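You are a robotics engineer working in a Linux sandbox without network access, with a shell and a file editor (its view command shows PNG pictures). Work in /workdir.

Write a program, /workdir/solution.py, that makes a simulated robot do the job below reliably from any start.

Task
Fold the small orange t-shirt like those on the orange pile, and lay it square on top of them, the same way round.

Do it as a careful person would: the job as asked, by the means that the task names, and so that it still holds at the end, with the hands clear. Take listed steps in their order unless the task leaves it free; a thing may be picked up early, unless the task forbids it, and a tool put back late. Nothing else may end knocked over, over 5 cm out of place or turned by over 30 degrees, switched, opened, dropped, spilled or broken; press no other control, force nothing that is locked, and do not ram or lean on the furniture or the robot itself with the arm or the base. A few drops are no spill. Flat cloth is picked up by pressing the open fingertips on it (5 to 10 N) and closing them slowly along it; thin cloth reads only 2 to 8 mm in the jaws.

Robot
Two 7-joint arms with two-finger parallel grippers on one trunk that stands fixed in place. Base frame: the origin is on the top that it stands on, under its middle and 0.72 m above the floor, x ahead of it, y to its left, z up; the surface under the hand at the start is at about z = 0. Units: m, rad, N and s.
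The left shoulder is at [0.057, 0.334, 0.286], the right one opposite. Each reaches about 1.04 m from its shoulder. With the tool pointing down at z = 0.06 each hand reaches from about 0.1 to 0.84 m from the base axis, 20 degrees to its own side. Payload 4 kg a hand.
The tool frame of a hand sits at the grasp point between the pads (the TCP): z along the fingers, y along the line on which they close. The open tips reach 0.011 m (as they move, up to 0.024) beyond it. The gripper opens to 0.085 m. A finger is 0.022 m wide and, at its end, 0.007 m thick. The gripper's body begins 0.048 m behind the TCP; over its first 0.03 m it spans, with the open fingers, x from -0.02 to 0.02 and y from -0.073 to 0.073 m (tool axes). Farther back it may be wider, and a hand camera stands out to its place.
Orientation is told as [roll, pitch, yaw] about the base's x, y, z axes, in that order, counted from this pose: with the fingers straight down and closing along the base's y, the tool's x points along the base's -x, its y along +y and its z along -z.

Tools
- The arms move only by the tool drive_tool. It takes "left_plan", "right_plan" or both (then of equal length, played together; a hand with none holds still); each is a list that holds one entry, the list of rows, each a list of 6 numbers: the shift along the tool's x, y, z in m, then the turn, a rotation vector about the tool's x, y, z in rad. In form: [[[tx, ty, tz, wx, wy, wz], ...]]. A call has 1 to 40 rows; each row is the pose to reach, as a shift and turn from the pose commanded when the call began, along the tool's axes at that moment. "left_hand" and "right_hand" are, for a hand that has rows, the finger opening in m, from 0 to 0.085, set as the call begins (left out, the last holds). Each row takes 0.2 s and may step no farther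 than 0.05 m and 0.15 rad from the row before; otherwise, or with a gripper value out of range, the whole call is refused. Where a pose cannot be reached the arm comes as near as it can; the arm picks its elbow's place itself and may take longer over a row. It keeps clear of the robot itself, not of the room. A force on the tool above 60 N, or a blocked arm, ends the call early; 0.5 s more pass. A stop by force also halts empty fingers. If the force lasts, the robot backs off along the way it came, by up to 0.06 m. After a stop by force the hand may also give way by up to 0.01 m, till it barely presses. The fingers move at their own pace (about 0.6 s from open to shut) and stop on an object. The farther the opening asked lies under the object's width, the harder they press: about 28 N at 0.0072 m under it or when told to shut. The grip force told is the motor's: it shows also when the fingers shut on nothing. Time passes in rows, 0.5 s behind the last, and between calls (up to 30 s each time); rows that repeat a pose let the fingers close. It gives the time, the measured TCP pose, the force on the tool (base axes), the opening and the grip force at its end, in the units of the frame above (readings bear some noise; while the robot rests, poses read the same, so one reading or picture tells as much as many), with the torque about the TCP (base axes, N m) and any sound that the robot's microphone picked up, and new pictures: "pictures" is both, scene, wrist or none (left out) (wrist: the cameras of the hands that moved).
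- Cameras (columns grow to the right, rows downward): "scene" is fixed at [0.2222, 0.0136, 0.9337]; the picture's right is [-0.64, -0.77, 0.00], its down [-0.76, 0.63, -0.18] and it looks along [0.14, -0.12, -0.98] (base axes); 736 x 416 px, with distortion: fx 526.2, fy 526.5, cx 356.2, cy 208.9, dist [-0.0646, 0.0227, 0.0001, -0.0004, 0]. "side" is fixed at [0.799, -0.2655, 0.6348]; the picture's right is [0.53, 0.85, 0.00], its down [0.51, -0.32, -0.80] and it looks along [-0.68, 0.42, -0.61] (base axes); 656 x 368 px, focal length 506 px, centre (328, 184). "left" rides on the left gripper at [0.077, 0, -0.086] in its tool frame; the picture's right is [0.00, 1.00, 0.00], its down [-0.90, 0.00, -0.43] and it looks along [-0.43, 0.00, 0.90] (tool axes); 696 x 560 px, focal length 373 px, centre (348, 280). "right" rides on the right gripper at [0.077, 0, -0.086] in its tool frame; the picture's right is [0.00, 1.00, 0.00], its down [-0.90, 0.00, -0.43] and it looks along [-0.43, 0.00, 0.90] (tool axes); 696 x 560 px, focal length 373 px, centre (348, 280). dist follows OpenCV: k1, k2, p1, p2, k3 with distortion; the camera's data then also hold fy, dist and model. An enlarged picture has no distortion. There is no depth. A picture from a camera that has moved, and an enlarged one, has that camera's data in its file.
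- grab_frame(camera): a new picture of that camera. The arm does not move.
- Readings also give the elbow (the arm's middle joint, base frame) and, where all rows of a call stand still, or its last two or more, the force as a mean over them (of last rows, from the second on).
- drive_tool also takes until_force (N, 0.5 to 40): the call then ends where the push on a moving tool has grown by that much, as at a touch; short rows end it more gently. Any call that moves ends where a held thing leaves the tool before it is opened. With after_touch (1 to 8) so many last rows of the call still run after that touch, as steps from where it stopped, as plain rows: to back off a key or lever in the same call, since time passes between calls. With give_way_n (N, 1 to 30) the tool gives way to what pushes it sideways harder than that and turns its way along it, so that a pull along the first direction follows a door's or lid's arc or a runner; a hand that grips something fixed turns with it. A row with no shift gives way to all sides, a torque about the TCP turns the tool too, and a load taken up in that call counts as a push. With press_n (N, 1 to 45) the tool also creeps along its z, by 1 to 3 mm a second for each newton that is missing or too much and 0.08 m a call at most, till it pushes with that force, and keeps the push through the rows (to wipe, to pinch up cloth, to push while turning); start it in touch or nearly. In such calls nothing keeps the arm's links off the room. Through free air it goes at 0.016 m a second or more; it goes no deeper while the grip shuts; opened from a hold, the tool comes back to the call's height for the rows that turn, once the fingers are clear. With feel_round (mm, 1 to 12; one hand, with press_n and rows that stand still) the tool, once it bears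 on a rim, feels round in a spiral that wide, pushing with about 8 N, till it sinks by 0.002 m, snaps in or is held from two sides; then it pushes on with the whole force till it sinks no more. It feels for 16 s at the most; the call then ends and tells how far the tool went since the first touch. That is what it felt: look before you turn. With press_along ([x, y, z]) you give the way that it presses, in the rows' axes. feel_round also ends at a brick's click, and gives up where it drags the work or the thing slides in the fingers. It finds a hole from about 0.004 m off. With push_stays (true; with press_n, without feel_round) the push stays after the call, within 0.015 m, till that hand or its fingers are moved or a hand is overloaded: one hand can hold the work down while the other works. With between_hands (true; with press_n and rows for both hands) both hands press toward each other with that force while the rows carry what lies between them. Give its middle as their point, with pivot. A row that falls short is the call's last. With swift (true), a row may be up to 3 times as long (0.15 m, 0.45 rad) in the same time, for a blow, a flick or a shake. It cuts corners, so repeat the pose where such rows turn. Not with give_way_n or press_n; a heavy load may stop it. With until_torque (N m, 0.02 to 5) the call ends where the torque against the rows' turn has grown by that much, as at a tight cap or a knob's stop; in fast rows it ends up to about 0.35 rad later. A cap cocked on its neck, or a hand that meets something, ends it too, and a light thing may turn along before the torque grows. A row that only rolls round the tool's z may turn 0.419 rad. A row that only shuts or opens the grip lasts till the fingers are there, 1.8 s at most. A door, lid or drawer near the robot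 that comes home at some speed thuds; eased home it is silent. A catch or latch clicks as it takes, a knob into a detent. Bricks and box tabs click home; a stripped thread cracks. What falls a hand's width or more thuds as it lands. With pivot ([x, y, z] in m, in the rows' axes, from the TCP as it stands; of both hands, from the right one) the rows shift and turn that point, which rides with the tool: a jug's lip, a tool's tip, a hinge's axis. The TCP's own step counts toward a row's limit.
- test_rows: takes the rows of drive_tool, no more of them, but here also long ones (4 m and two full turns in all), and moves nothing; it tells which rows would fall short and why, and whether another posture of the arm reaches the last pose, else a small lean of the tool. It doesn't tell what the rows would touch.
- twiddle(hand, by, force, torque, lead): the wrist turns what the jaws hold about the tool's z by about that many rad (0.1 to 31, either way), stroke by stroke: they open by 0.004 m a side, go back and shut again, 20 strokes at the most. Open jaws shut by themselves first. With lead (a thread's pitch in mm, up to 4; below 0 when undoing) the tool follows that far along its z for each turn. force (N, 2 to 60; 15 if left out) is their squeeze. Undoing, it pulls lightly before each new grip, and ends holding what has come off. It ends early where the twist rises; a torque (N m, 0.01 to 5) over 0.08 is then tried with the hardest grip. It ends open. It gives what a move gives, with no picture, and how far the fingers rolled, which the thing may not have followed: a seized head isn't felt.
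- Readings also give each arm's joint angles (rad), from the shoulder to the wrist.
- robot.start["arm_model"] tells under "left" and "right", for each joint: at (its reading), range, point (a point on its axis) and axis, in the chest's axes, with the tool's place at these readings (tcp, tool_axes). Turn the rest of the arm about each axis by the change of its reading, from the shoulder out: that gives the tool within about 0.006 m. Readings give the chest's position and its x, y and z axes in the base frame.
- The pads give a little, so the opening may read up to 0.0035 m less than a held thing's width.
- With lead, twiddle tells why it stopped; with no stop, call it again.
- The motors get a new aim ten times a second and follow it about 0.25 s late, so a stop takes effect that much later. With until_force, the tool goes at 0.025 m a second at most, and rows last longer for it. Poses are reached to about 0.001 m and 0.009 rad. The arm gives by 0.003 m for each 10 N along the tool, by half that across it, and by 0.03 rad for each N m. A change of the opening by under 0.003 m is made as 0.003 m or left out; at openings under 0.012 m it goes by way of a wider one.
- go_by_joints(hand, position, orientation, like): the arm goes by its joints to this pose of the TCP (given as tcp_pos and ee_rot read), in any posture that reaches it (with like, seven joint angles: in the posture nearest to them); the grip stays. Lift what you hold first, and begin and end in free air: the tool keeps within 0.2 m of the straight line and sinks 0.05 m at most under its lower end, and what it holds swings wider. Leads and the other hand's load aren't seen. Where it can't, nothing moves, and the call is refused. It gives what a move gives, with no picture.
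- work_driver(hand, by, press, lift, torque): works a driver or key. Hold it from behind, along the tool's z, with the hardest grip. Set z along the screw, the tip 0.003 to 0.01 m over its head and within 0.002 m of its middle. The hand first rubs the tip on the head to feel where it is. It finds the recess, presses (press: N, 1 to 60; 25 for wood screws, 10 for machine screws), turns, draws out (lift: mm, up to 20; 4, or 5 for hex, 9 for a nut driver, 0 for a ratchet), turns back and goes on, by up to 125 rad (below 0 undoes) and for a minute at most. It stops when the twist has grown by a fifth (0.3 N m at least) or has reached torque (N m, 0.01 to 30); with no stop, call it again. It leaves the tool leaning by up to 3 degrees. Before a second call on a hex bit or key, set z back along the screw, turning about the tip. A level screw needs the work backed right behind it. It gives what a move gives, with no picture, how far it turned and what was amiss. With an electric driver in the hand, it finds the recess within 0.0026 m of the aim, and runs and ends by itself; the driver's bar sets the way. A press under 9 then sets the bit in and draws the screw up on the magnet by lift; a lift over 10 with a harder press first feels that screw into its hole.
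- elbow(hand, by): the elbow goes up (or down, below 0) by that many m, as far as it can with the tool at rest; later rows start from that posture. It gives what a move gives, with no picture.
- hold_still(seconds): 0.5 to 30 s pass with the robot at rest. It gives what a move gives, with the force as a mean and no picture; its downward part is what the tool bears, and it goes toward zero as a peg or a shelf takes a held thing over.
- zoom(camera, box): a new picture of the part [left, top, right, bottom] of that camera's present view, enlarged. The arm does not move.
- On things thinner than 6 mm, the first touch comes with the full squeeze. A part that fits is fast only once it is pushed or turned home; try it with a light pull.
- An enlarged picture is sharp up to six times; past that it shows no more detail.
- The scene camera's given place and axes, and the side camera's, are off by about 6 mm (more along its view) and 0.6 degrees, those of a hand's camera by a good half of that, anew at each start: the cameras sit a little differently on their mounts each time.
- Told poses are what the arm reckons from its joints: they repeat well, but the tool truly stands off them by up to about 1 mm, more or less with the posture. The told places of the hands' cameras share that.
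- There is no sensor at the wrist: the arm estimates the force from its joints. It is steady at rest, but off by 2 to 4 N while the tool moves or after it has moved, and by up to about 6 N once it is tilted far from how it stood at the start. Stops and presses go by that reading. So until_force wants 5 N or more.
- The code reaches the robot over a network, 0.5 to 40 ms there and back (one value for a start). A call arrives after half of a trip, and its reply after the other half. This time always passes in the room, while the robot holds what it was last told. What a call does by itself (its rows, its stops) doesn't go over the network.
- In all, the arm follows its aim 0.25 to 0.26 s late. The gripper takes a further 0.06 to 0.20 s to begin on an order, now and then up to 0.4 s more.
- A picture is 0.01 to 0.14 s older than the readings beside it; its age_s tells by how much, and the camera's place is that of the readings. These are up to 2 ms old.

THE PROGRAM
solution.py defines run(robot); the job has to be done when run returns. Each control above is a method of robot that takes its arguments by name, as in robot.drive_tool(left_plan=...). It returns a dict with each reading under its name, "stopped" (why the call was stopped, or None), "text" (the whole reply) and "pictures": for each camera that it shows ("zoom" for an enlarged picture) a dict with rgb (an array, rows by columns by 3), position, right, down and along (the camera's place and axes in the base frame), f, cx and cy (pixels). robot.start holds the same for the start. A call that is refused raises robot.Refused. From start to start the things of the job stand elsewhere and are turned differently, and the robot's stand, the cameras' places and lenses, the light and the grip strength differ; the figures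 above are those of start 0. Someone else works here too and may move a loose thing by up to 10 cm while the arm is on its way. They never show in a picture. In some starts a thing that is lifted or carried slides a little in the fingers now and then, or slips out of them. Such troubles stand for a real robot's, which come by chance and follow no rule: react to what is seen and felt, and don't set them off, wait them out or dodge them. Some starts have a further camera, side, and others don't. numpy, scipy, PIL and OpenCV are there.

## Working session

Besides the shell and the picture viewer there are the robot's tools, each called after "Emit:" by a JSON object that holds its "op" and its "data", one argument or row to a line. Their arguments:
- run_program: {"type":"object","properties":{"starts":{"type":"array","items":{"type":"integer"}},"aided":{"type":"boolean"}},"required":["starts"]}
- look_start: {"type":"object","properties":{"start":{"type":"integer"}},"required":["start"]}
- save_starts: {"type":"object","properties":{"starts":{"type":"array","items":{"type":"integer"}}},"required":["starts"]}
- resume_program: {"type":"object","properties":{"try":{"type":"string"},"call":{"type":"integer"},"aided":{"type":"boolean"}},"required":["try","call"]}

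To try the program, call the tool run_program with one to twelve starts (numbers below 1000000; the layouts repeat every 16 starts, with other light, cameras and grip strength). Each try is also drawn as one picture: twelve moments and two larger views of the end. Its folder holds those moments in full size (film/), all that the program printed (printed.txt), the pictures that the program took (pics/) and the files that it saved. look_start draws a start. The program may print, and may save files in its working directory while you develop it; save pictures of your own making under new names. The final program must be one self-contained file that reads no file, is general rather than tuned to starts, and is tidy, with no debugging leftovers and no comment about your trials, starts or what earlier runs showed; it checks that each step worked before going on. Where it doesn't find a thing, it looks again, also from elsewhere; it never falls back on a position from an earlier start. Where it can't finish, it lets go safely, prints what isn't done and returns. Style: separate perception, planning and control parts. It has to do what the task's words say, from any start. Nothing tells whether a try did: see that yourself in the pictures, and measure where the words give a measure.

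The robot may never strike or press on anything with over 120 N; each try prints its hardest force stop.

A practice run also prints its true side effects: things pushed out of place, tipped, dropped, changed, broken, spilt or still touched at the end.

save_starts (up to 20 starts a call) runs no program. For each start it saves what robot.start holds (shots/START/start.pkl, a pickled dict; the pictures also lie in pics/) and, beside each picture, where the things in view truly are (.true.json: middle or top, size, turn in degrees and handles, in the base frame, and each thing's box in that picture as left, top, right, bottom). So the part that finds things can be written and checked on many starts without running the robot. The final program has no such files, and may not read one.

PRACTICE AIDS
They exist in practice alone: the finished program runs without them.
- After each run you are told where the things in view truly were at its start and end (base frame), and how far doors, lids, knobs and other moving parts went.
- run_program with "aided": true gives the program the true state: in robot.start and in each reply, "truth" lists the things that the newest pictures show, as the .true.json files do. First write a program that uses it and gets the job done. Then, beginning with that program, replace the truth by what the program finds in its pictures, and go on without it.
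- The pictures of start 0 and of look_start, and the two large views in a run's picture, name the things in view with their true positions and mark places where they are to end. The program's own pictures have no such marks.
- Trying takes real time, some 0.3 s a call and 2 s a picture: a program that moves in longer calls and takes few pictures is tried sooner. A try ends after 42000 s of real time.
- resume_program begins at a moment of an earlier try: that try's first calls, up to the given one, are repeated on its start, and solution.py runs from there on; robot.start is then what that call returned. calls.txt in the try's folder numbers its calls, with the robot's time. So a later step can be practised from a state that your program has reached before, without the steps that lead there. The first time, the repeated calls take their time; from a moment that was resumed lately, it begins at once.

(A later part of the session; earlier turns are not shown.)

Emit:
{"op": "run_program", "data": {
  "starts": [1104,1203,1205,1207,1209,1210,1211,1215,1221,1231,1237,1253],
  "aided": true
}}

```text
start 1104: the program ran to its end; ended at 565 s after 165 calls; force stops 0; side effects: none; picture: runs/021_start1104/film.png
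truly, at the start (base frame, m): small orange t-shirt middle [0.353, -0.044, 0.026], its own corners (two of the hem, then the upper outer ends) [[0.336, -0.036, 0.001], [0.362, -0.097, 0.001], [0.38, -0.135, 0.005], [0.297, 0.038, 0.001]], the middle of its top edge [0.338, -0.158, 0.001], 24% lying open; folded orange t-shirt middle [0.465, 0.335, 0.031], turned 102.0 degrees; folded orange t-shirt middle [0.454, 0.323, 0.01], turned 99.0 degrees; grey returns basket middle [0.435, -0.4, 0.025], turned 90.0 degrees; clothes brush middle [0.265, 0.4, 0.015], turned 96.0 degrees
truly, at the end (base frame, m): small orange t-shirt middle [0.467, 0.336, 0.055], its own corners (two of the hem, then the upper outer ends) [[0.385, 0.274, 0.049], [0.361, 0.35, 0.052], [0.442, 0.275, 0.051], [0.418, 0.314, 0.062]], the middle of its top edge [0.356, 0.326, 0.043], 27% lying open; clothes brush middle [0.265, 0.4, 0.015], turned 96.0 degrees; folded orange t-shirt middle [0.465, 0.335, 0.031], turned 102.0 degrees; folded orange t-shirt middle [0.454, 0.323, 0.01], turned 99.0 degrees
tip | tip | ends | tip | tip | ends | tip | ends | collar | S | S | H | T | p -9 and 5, l 2, o 10, s 7, turned 1 | DONE

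start 1203: the program ran to its end; ended at 457 s after 126 calls; force stops 0; side effects: none; picture: runs/021_start1203/film.png
truly, at the start (base frame, m): small orange t-shirt middle [0.343, -0.013, 0.026], its own corners (two of the hem, then the upper outer ends) [[0.324, -0.014, 0.001], [0.379, -0.052, 0.001], [0.414, -0.075, 0.005], [0.251, 0.026, 0.001]], the middle of its top edge [0.391, -0.117, 0.001], 24% lying open; grey returns basket middle [0.435, -0.4, 0.025], turned 90.0 degrees; folded orange t-shirt middle [0.46, 0.379, 0.031], turned 84.0 degrees; folded orange t-shirt middle [0.45, 0.382, 0.01], turned 81.0 degrees; clothes brush middle [0.265, 0.4, 0.015], turned 96.0 degrees
truly, at the end (base frame, m): small orange t-shirt middle [0.467, 0.377, 0.056], its own corners (two of the hem, then the upper outer ends) [[0.378, 0.372, 0.049], [0.391, 0.434, 0.058], [0.421, 0.383, 0.057], [0.434, 0.354, 0.069]], the middle of its top edge [0.352, 0.381, 0.044], 27% lying open; folded orange t-shirt middle [0.46, 0.379, 0.031], turned 84.0 degrees; clothes brush middle [0.265, 0.4, 0.015], turned 96.0 degrees; folded orange t-shirt middle [0.45, 0.382, 0.01], turned 81.0 degrees
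tip | tip | ends | tip | ends | collar | S | S | H | T | p 13 and -6, l 2, o 3, s 6, turned 0 | DONE

start 1205: the program ran to its end; ended at 889 s after 180 calls; force stops 0; side effects: none; picture: runs/021_start1205/film.png
truly, at the start (base frame, m): small orange t-shirt middle [0.078, -0.176, 0.026], its own corners (two of the hem, then the upper outer ends) [[0.096, -0.173, 0.001], [0.039, -0.139, 0.001], [0.002, -0.118, 0.005], [0.171, -0.209, 0.001]], the middle of its top edge [0.022, -0.075, 0.001], 24% lying open; folded orange t-shirt middle [0.221, -0.466, 0.031], turned -47.0 degrees; clothes brush middle [0.449, -0.4, 0.015], turned -39.0 degrees; folded orange t-shirt middle [0.227, -0.458, 0.01], turned -50.0 degrees
truly, at the end (base frame, m): small orange t-shirt middle [0.264, -0.113, 0.004], its own corners (two of the hem, then the upper outer ends) [[0.279, 0.16, 0.013], [0.531, -0.031, 0.006], [0.281, -0.288, 0.002], [0.05, -0.083, 0.003]], the middle of its top edge [0.152, -0.271, 0.002], 93% lying open; folded orange t-shirt middle [0.217, -0.458, 0.031], turned -54.0 degrees; clothes brush middle [0.449, -0.4, 0.015], turned -39.0 degrees; folded orange t-shirt middle [0.229, -0.458, 0.01], turned -52.0 degrees
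tip | tip | ends | collar | hem | collar | collar | collar | tip | ends | collar | hem | collar | setback: no hold on the shirt is within reach | setback: no hold on the shirt is within reach | setback: no hold on the shirt is within reach | setback: no hold on the shirt is within reach | setback: no hold on the shirt is within reach | setback: no hold on the shirt is within reach | setback: no hold on the shirt is within reach | setback: no hold on the shirt is within reach | setback: no hold on the shirt is within reach

start 1207: the program ran to its end; ended at 726 s after 197 calls; force stops 0; side effects: none; picture: runs/021_start1207/film.png
truly, at the start (base frame, m): small orange t-shirt middle [0.333, -0.018, 0.026], its own corners (two of the hem, then the upper outer ends) [[0.318, -0.007, 0.001], [0.331, -0.072, 0.001], [0.339, -0.113, 0.005], [0.295, 0.073, 0.001]], the middle of its top edge [0.294, -0.127, 0.001], 24% lying open; grey returns basket middle [0.435, -0.4, 0.025], turned 90.0 degrees; folded orange t-shirt middle [0.474, 0.35, 0.031], turned 90.0 degrees; folded orange t-shirt middle [0.464, 0.347, 0.01], turned 87.0 degrees; clothes brush middle [0.265, 0.4, 0.015], turned 96.0 degrees
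truly, at the end (base frame, m): small orange t-shirt middle [0.488, 0.352, 0.055], its own corners (two of the hem, then the upper outer ends) [[0.404, 0.323, 0.045], [0.424, 0.405, 0.06], [0.482, 0.368, 0.073], [0.44, 0.379, 0.052]], the middle of its top edge [0.367, 0.346, 0.043], 30% lying open; clothes brush middle [0.265, 0.4, 0.015], turned 96.0 degrees; folded orange t-shirt middle [0.474, 0.35, 0.031], turned 90.0 degrees; folded orange t-shirt middle [0.464, 0.347, 0.01], turned 87.0 degrees
tip | tip | ends | tip | tip | ends | tip | tip | ends | tip | ends | collar | S | S | H | T | p 12 and 3, l 7, o 4, s 5, turned 1 | DONE

start 1209: the program ran to its end; ended at 1496 s after 423 calls; force stops 0; side effects: none; picture: runs/021_start1209/film.png
truly, at the start (base frame, m): small orange t-shirt middle [0.299, 0.028, 0.026], its own corners (two of the hem, then the upper outer ends) [[0.282, 0.034, 0.001], [0.317, -0.023, 0.001], [0.339, -0.058, 0.005], [0.232, 0.101, 0.001]], the middle of its top edge [0.302, -0.087, 0.001], 24% lying open; folded orange t-shirt middle [0.378, 0.429, 0.031], turned 82.0 degrees; folded orange t-shirt middle [0.369, 0.433, 0.01], turned 79.0 degrees; grey returns basket middle [0.335, -0.4, 0.025], turned 90.0 degrees; clothes brush middle [0.165, 0.4, 0.015], turned 96.0 degrees
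truly, at the end (base frame, m): small orange t-shirt middle [0.382, 0.434, 0.055], its own corners (two of the hem, then the upper outer ends) [[0.295, 0.402, 0.05], [0.305, 0.518, 0.052], [0.344, 0.482, 0.054], [0.326, 0.429, 0.052]], the middle of its top edge [0.268, 0.442, 0.043], 28% lying open; grey returns basket middle [0.335, -0.4, 0.025], turned 90.0 degrees; folded orange t-shirt middle [0.378, 0.429, 0.031], turned 82.0 degrees; folded orange t-shirt middle [0.369, 0.433, 0.01], turned 79.0 degrees; clothes brush middle [0.165, 0.4, 0.015], turned 96.0 degrees
tip | tip | ends | collar | hem | S | S | H | T | p -19 and 6, l 41, o 25, s 16, turned 2 | off | tip | ends | tip | ends | tip | tip | ends | ! left arm found no way | ends | ! left arm found no way | ends | ! left arm found no way | ends | ! pinch caught too little cloth | tip | ends | collar | collar | S | S | H | T | p -3 and -9, l 6, o 9, s 6, turned 1 | DONE

start 1210: the program ran to its end; ended at 384 s after 108 calls; force stops 0; side effects: none; picture: runs/021_start1210/film.png
truly, at the start (base frame, m): small orange t-shirt middle [0.359, -0.073, 0.026], its own corners (two of the hem, then the upper outer ends) [[0.341, -0.07, 0.001], [0.384, -0.121, 0.001], [0.411, -0.153, 0.005], [0.282, -0.012, 0.001]], the middle of its top edge [0.379, -0.187, 0.001], 24% lying open; folded orange t-shirt middle [0.47, 0.328, 0.031], turned 94.0 degrees; folded orange t-shirt middle [0.458, 0.322, 0.01], turned 91.0 degrees; grey returns basket middle [0.435, -0.4, 0.025], turned 90.0 degrees; clothes brush middle [0.265, 0.4, 0.015], turned 96.0 degrees
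truly, at the end (base frame, m): small orange t-shirt middle [0.471, 0.315, 0.054], its own corners (two of the hem, then the upper outer ends) [[0.376, 0.26, 0.047], [0.363, 0.34, 0.056], [0.449, 0.288, 0.06], [0.436, 0.357, 0.055]], the middle of its top edge [0.359, 0.308, 0.049], 27% lying open; clothes brush middle [0.265, 0.4, 0.015], turned 96.0 degrees; folded orange t-shirt middle [0.47, 0.328, 0.031], turned 94.0 degrees; folded orange t-shirt middle [0.458, 0.322, 0.01], turned 91.0 degrees
tip | tip | ends | collar | S | S | H | T | p 10 and 6, l 3, o 12, s 4, turned 2 | DONE

start 1211: the program ran to its end; ended at 779 s after 221 calls; force stops 0; side effects: none; picture: runs/021_start1211/film.png
truly, at the start (base frame, m): small orange t-shirt middle [0.356, 0.048, 0.026], its own corners (two of the hem, then the upper outer ends) [[0.34, 0.058, 0.001], [0.362, -0.005, 0.001], [0.377, -0.045, 0.005], [0.305, 0.133, 0.001]], the middle of its top edge [0.334, -0.065, 0.001], 24% lying open; folded orange t-shirt middle [0.465, 0.29, 0.031], turned 73.0 degrees; folded orange t-shirt middle [0.455, 0.288, 0.01], turned 71.0 degrees; grey returns basket middle [0.435, -0.4, 0.025], turned 90.0 degrees; clothes brush middle [0.265, 0.4, 0.015], turned 96.0 degrees
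truly, at the end (base frame, m): small orange t-shirt middle [0.474, 0.288, 0.057], its own corners (two of the hem, then the upper outer ends) [[0.419, 0.279, 0.043], [0.409, 0.337, 0.046], [0.456, 0.334, 0.063], [0.408, 0.277, 0.055]], the middle of its top edge [0.358, 0.34, 0.043], 28% lying open; clothes brush middle [0.265, 0.4, 0.015], turned 96.0 degrees; folded orange t-shirt middle [0.465, 0.29, 0.031], turned 73.0 degrees; folded orange t-shirt middle [0.455, 0.288, 0.01], turned 71.0 degrees
tip | tip | ends | tip | tip | ends | tip | tip | ends | tip | ends | collar | collar | hem | S | S | H | T | p -7 and -9, l 16, o 14, s 5, turned 1 | DONE

start 1215: the program ran to its end; ended at 979 s after 275 calls; force stops 0; side effects: none; picture: runs/021_start1215/film.png
truly, at the start (base frame, m): small orange t-shirt middle [0.189, 0.106, 0.026], its own corners (two of the hem, then the upper outer ends) [[0.17, 0.11, 0.001], [0.212, 0.057, 0.001], [0.238, 0.025, 0.005], [0.114, 0.171, 0.001]], the middle of its top edge [0.204, -0.008, 0.001], 24% lying open; folded orange t-shirt middle [0.304, 0.544, 0.031], turned 92.0 degrees; folded orange t-shirt middle [0.294, 0.539, 0.01], turned 89.0 degrees; grey returns basket middle [0.285, -0.25, 0.025], turned 90.0 degrees
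truly, at the end (base frame, m): small orange t-shirt middle [0.309, 0.544, 0.055], its own corners (two of the hem, then the upper outer ends) [[0.226, 0.5, 0.045], [0.234, 0.605, 0.048], [0.298, 0.576, 0.054], [0.236, 0.555, 0.061]], the middle of its top edge [0.186, 0.538, 0.04], 29% lying open; folded orange t-shirt middle [0.305, 0.544, 0.031], turned 92.0 degrees; folded orange t-shirt middle [0.294, 0.539, 0.01], turned 89.0 degrees; grey returns basket middle [0.285, -0.25, 0.025], turned 90.0 degrees; clothes brush middle [0.115, 0.55, 0.015], turned 96.0 degrees
tip | tip | ends | hem | S | S | H | T | p -7 and -10, l 12, o 16, s 15, turned 2 | off | tip | ends | tip | tip | ends | tip | ends | collar | hem | S | S | H | T | p 9 and -7, l 19, o 18, s 9, turned 0 | DONE

start 1221: the program ran to its end; ended at 1275 s after 380 calls; force stops 0; side effects: none; picture: runs/021_start1221/film.png
truly, at the start (base frame, m): small orange t-shirt middle [0.078, -0.176, 0.026], its own corners (two of the hem, then the upper outer ends) [[0.096, -0.173, 0.001], [0.039, -0.139, 0.001], [0.002, -0.118, 0.005], [0.171, -0.209, 0.001]], the middle of its top edge [0.022, -0.075, 0.001], 24% lying open; folded orange t-shirt middle [0.221, -0.466, 0.031], turned -47.0 degrees; clothes brush middle [0.449, -0.4, 0.015], turned -39.0 degrees; folded orange t-shirt middle [0.227, -0.458, 0.01], turned -50.0 degrees
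truly, at the end (base frame, m): small orange t-shirt middle [0.276, -0.001, 0.015], its own corners (two of the hem, then the upper outer ends) [[0.228, 0.095, 0.018], [0.212, 0.109, 0.011], [0.374, -0.099, 0.012], [0.347, 0.0, 0.001]], the middle of its top edge [0.268, -0.173, 0.01], 43% lying open; folded orange t-shirt middle [0.221, -0.466, 0.031], turned -47.0 degrees; clothes brush middle [0.449, -0.4, 0.015], turned -39.0 degrees; folded orange t-shirt middle [0.227, -0.458, 0.01], turned -50.0 degrees
tip | tip | ends | tip | ends | collar | hem | S | S | H | T | ! print on the pile does not show | p -8 and 16, l 67, o 50, s 9, turned 5 | off | tip | ends | collar | S | S | H | tip | tip | ends | collar | S | S | H | T | p 13 and -26, l -30, o 4, s 7, turned 0 | off | tip

start 1231: the program ran to its end; ended at 390 s after 106 calls; force stops 0; side effects: none; picture: runs/021_start1231/film.png
truly, at the start (base frame, m): small orange t-shirt middle [0.189, 0.106, 0.026], its own corners (two of the hem, then the upper outer ends) [[0.17, 0.11, 0.001], [0.212, 0.057, 0.001], [0.238, 0.025, 0.005], [0.114, 0.171, 0.001]], the middle of its top edge [0.204, -0.008, 0.001], 24% lying open; folded orange t-shirt middle [0.304, 0.544, 0.031], turned 92.0 degrees; folded orange t-shirt middle [0.294, 0.539, 0.01], turned 89.0 degrees
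truly, at the end (base frame, m): small orange t-shirt middle [0.302, 0.548, 0.057], its own corners (two of the hem, then the upper outer ends) [[0.206, 0.534, 0.054], [0.226, 0.629, 0.046], [0.262, 0.536, 0.068], [0.243, 0.494, 0.055]], the middle of its top edge [0.19, 0.545, 0.041], 27% lying open; folded orange t-shirt middle [0.304, 0.544, 0.031], turned 92.0 degrees; folded orange t-shirt middle [0.294, 0.539, 0.01], turned 89.0 degrees; grey returns basket middle [0.285, -0.25, 0.025], turned 90.0 degrees; clothes brush middle [0.115, 0.55, 0.015], turned 96.0 degrees
tip | tip | ends | collar | S | S | H | T | p 5 and -2, l 8, o 12, s 5, turned 0 | DONE

start 1237: the program ran to its end; ended at 904 s after 233 calls; force stops 0; side effects: none; picture: runs/021_start1237/film.png
truly, at the start (base frame, m): small orange t-shirt middle [0.078, -0.176, 0.026], its own corners (two of the hem, then the upper outer ends) [[0.096, -0.173, 0.001], [0.039, -0.139, 0.001], [0.002, -0.118, 0.005], [0.171, -0.209, 0.001]], the middle of its top edge [0.022, -0.075, 0.001], 24% lying open; folded orange t-shirt middle [0.221, -0.466, 0.031], turned -47.0 degrees; clothes brush middle [0.449, -0.4, 0.015], turned -39.0 degrees; folded orange t-shirt middle [0.227, -0.458, 0.01], turned -50.0 degrees
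truly, at the end (base frame, m): small orange t-shirt middle [0.209, -0.461, 0.054], its own corners (two of the hem, then the upper outer ends) [[0.23, -0.381, 0.055], [0.308, -0.439, 0.048], [0.217, -0.386, 0.055], [0.228, -0.394, 0.058]], the middle of its top edge [0.289, -0.38, 0.042], 29% lying open; folded orange t-shirt middle [0.218, -0.47, 0.031], turned -46.0 degrees; folded orange t-shirt middle [0.225, -0.46, 0.01], turned -49.0 degrees; clothes brush middle [0.449, -0.4, 0.015], turned -39.0 degrees
tip | tip | ends | hem | collar | tip | tip | ends | tip | ! cloth slipped from the fingers | tip | ends | collar | hem | collar | ! pinch caught too little cloth | collar | S | S | H | T | p 5 and -11, l 25, o 24, s 8, turned 5 | DONE

start 1253: the program ran to its end; ended at 486 s after 126 calls; force stops 0; side effects: none; picture: runs/021_start1253/film.png
truly, at the start (base frame, m): small orange t-shirt middle [0.078, -0.176, 0.026], its own corners (two of the hem, then the upper outer ends) [[0.096, -0.173, 0.001], [0.039, -0.139, 0.001], [0.002, -0.118, 0.005], [0.171, -0.209, 0.001]], the middle of its top edge [0.022, -0.075, 0.001], 24% lying open; clothes brush middle [0.449, -0.4, 0.015], turned -39.0 degrees; folded orange t-shirt middle [0.221, -0.466, 0.031], turned -47.0 degrees; folded orange t-shirt middle [0.227, -0.458, 0.01], turned -50.0 degrees
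truly, at the end (base frame, m): small orange t-shirt middle [0.216, -0.47, 0.054], its own corners (two of the hem, then the upper outer ends) [[0.237, -0.371, 0.045], [0.294, -0.428, 0.053], [0.21, -0.406, 0.062], [0.268, -0.447, 0.058]], the middle of its top edge [0.31, -0.394, 0.043], 29% lying open; folded orange t-shirt middle [0.221, -0.466, 0.031], turned -47.0 degrees; clothes brush middle [0.449, -0.4, 0.015], turned -39.0 degrees; folded orange t-shirt middle [0.227, -0.458, 0.01], turned -50.0 degrees
tip | tip | ends | collar | S | ! right arm found no way | S | S | H | T | p -5 and -15, l -11, o 6, s 4, turned 2 | DONE
```

```bash
cd /workdir; ls; ls dev | head -150; wc -l dev/s*.py solution.py; cat dev/mk.sh; ls runs | tail -30
```

```text
__pycache__
dev
m.png
m1.png
m2.png
m3.png
m_left.png
m_right.png
m_scene.png
m_side.png
pics
runs
shots
solution.py
start0
c1.py
c2.py
data.py
e1.py
e10.py
e11.py
e12.py
e13.py
e14.py
e15.py
e16.py
e17.py
e18.py
e19.py
e2.py
e20.py
e21.py
e22.py
e23.py
e24.py
e25.py
e26.py
e27.py
e3.py
e4.py
e5.py
e6.py
e7.py
e8.py
e9.py
ed.py
fake.py
fakerun.py
kin.py
lib.py
lib0.py
mk.sh
mont.py
o1.txt
o2.txt
old
op.py
p_ctl0.py
p_fit.py
p_five.py
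p_glide.py
p_head.py
p_kin.py
p_start.py
pp.py
rl.py
s1_geo.py
s2_see.py
s3_arm.py
s4_plan.py
s5_act.py
show.py
sim.py
sq.py
stack.py
t1.py
t10.py
t11.py
t12.py
t13.py
t14.py
t15.py
t16.py
t17.py
t18.py
t19.py
t2.py
t20.py
t21.py
t22.py
t23.py
t24.py
t25.py
t26.py
t27.py
t28.py
t29.py
t3.py
t30.py
t31.py
t32.py
t33.py
t34.py
t35.py
t36.py
t37.py
t38.py
t39.py
t4.py
t40.py
t41.py
t42.py
t43.py
t44.py
t45.py
t46.py
t47.py
t48.py
t49.py
t5.py
t50.py
t51.py
t52.py
t53.py
t54.py
t55.py
t56.py
t57.py
t58.py
t59.py
t6.py
t60.py
t61.py
t62.py
t63.py
t64.py
t65.py
t66.py
t67.py
t68.py
t69.py
t7.py
t70.py
t71.py
t72.py
t73.py
t74.py
t75.py
t76.py
t77.py
t78.py
t79.py
t8.py
t80.py
t81.py
t82.py
t83.py
t84.py
t9.py
tfit.py
tl.py
viz.py
wrap.py
   196 dev/s1_geo.py
   381 dev/s2_see.py
   390 dev/s3_arm.py
   313 dev/s4_plan.py
   482 dev/s5_act.py
    32 dev/show.py
   137 dev/sim.py
    10 dev/sq.py
     3 dev/stack.py
  1862 solution.py
  3806 total
#!/bin/bash
# mk.sh [extra dev files]: builds solution.py
cd /workdir/dev && cat s1_geo.py s2_see.py s3_arm.py s4_plan.py s5_act.py "$@" > ../solution.py
018_start1018
018_start1022
018_start1023
018_start1025
018_start1026
019_start1104
019_start1105
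019_start1106
019_start1108
019_start1109
019_start1110
019_start1112
019_start1116
019_start1117
019_start1118
019_start1119
019_start1125
020_start5
021_start1104
021_start1203
021_start1205
021_start1207
021_start1209
021_start1210
021_start1211
021_start1215
021_start1221
021_start1231
021_start1237
021_start1253
```

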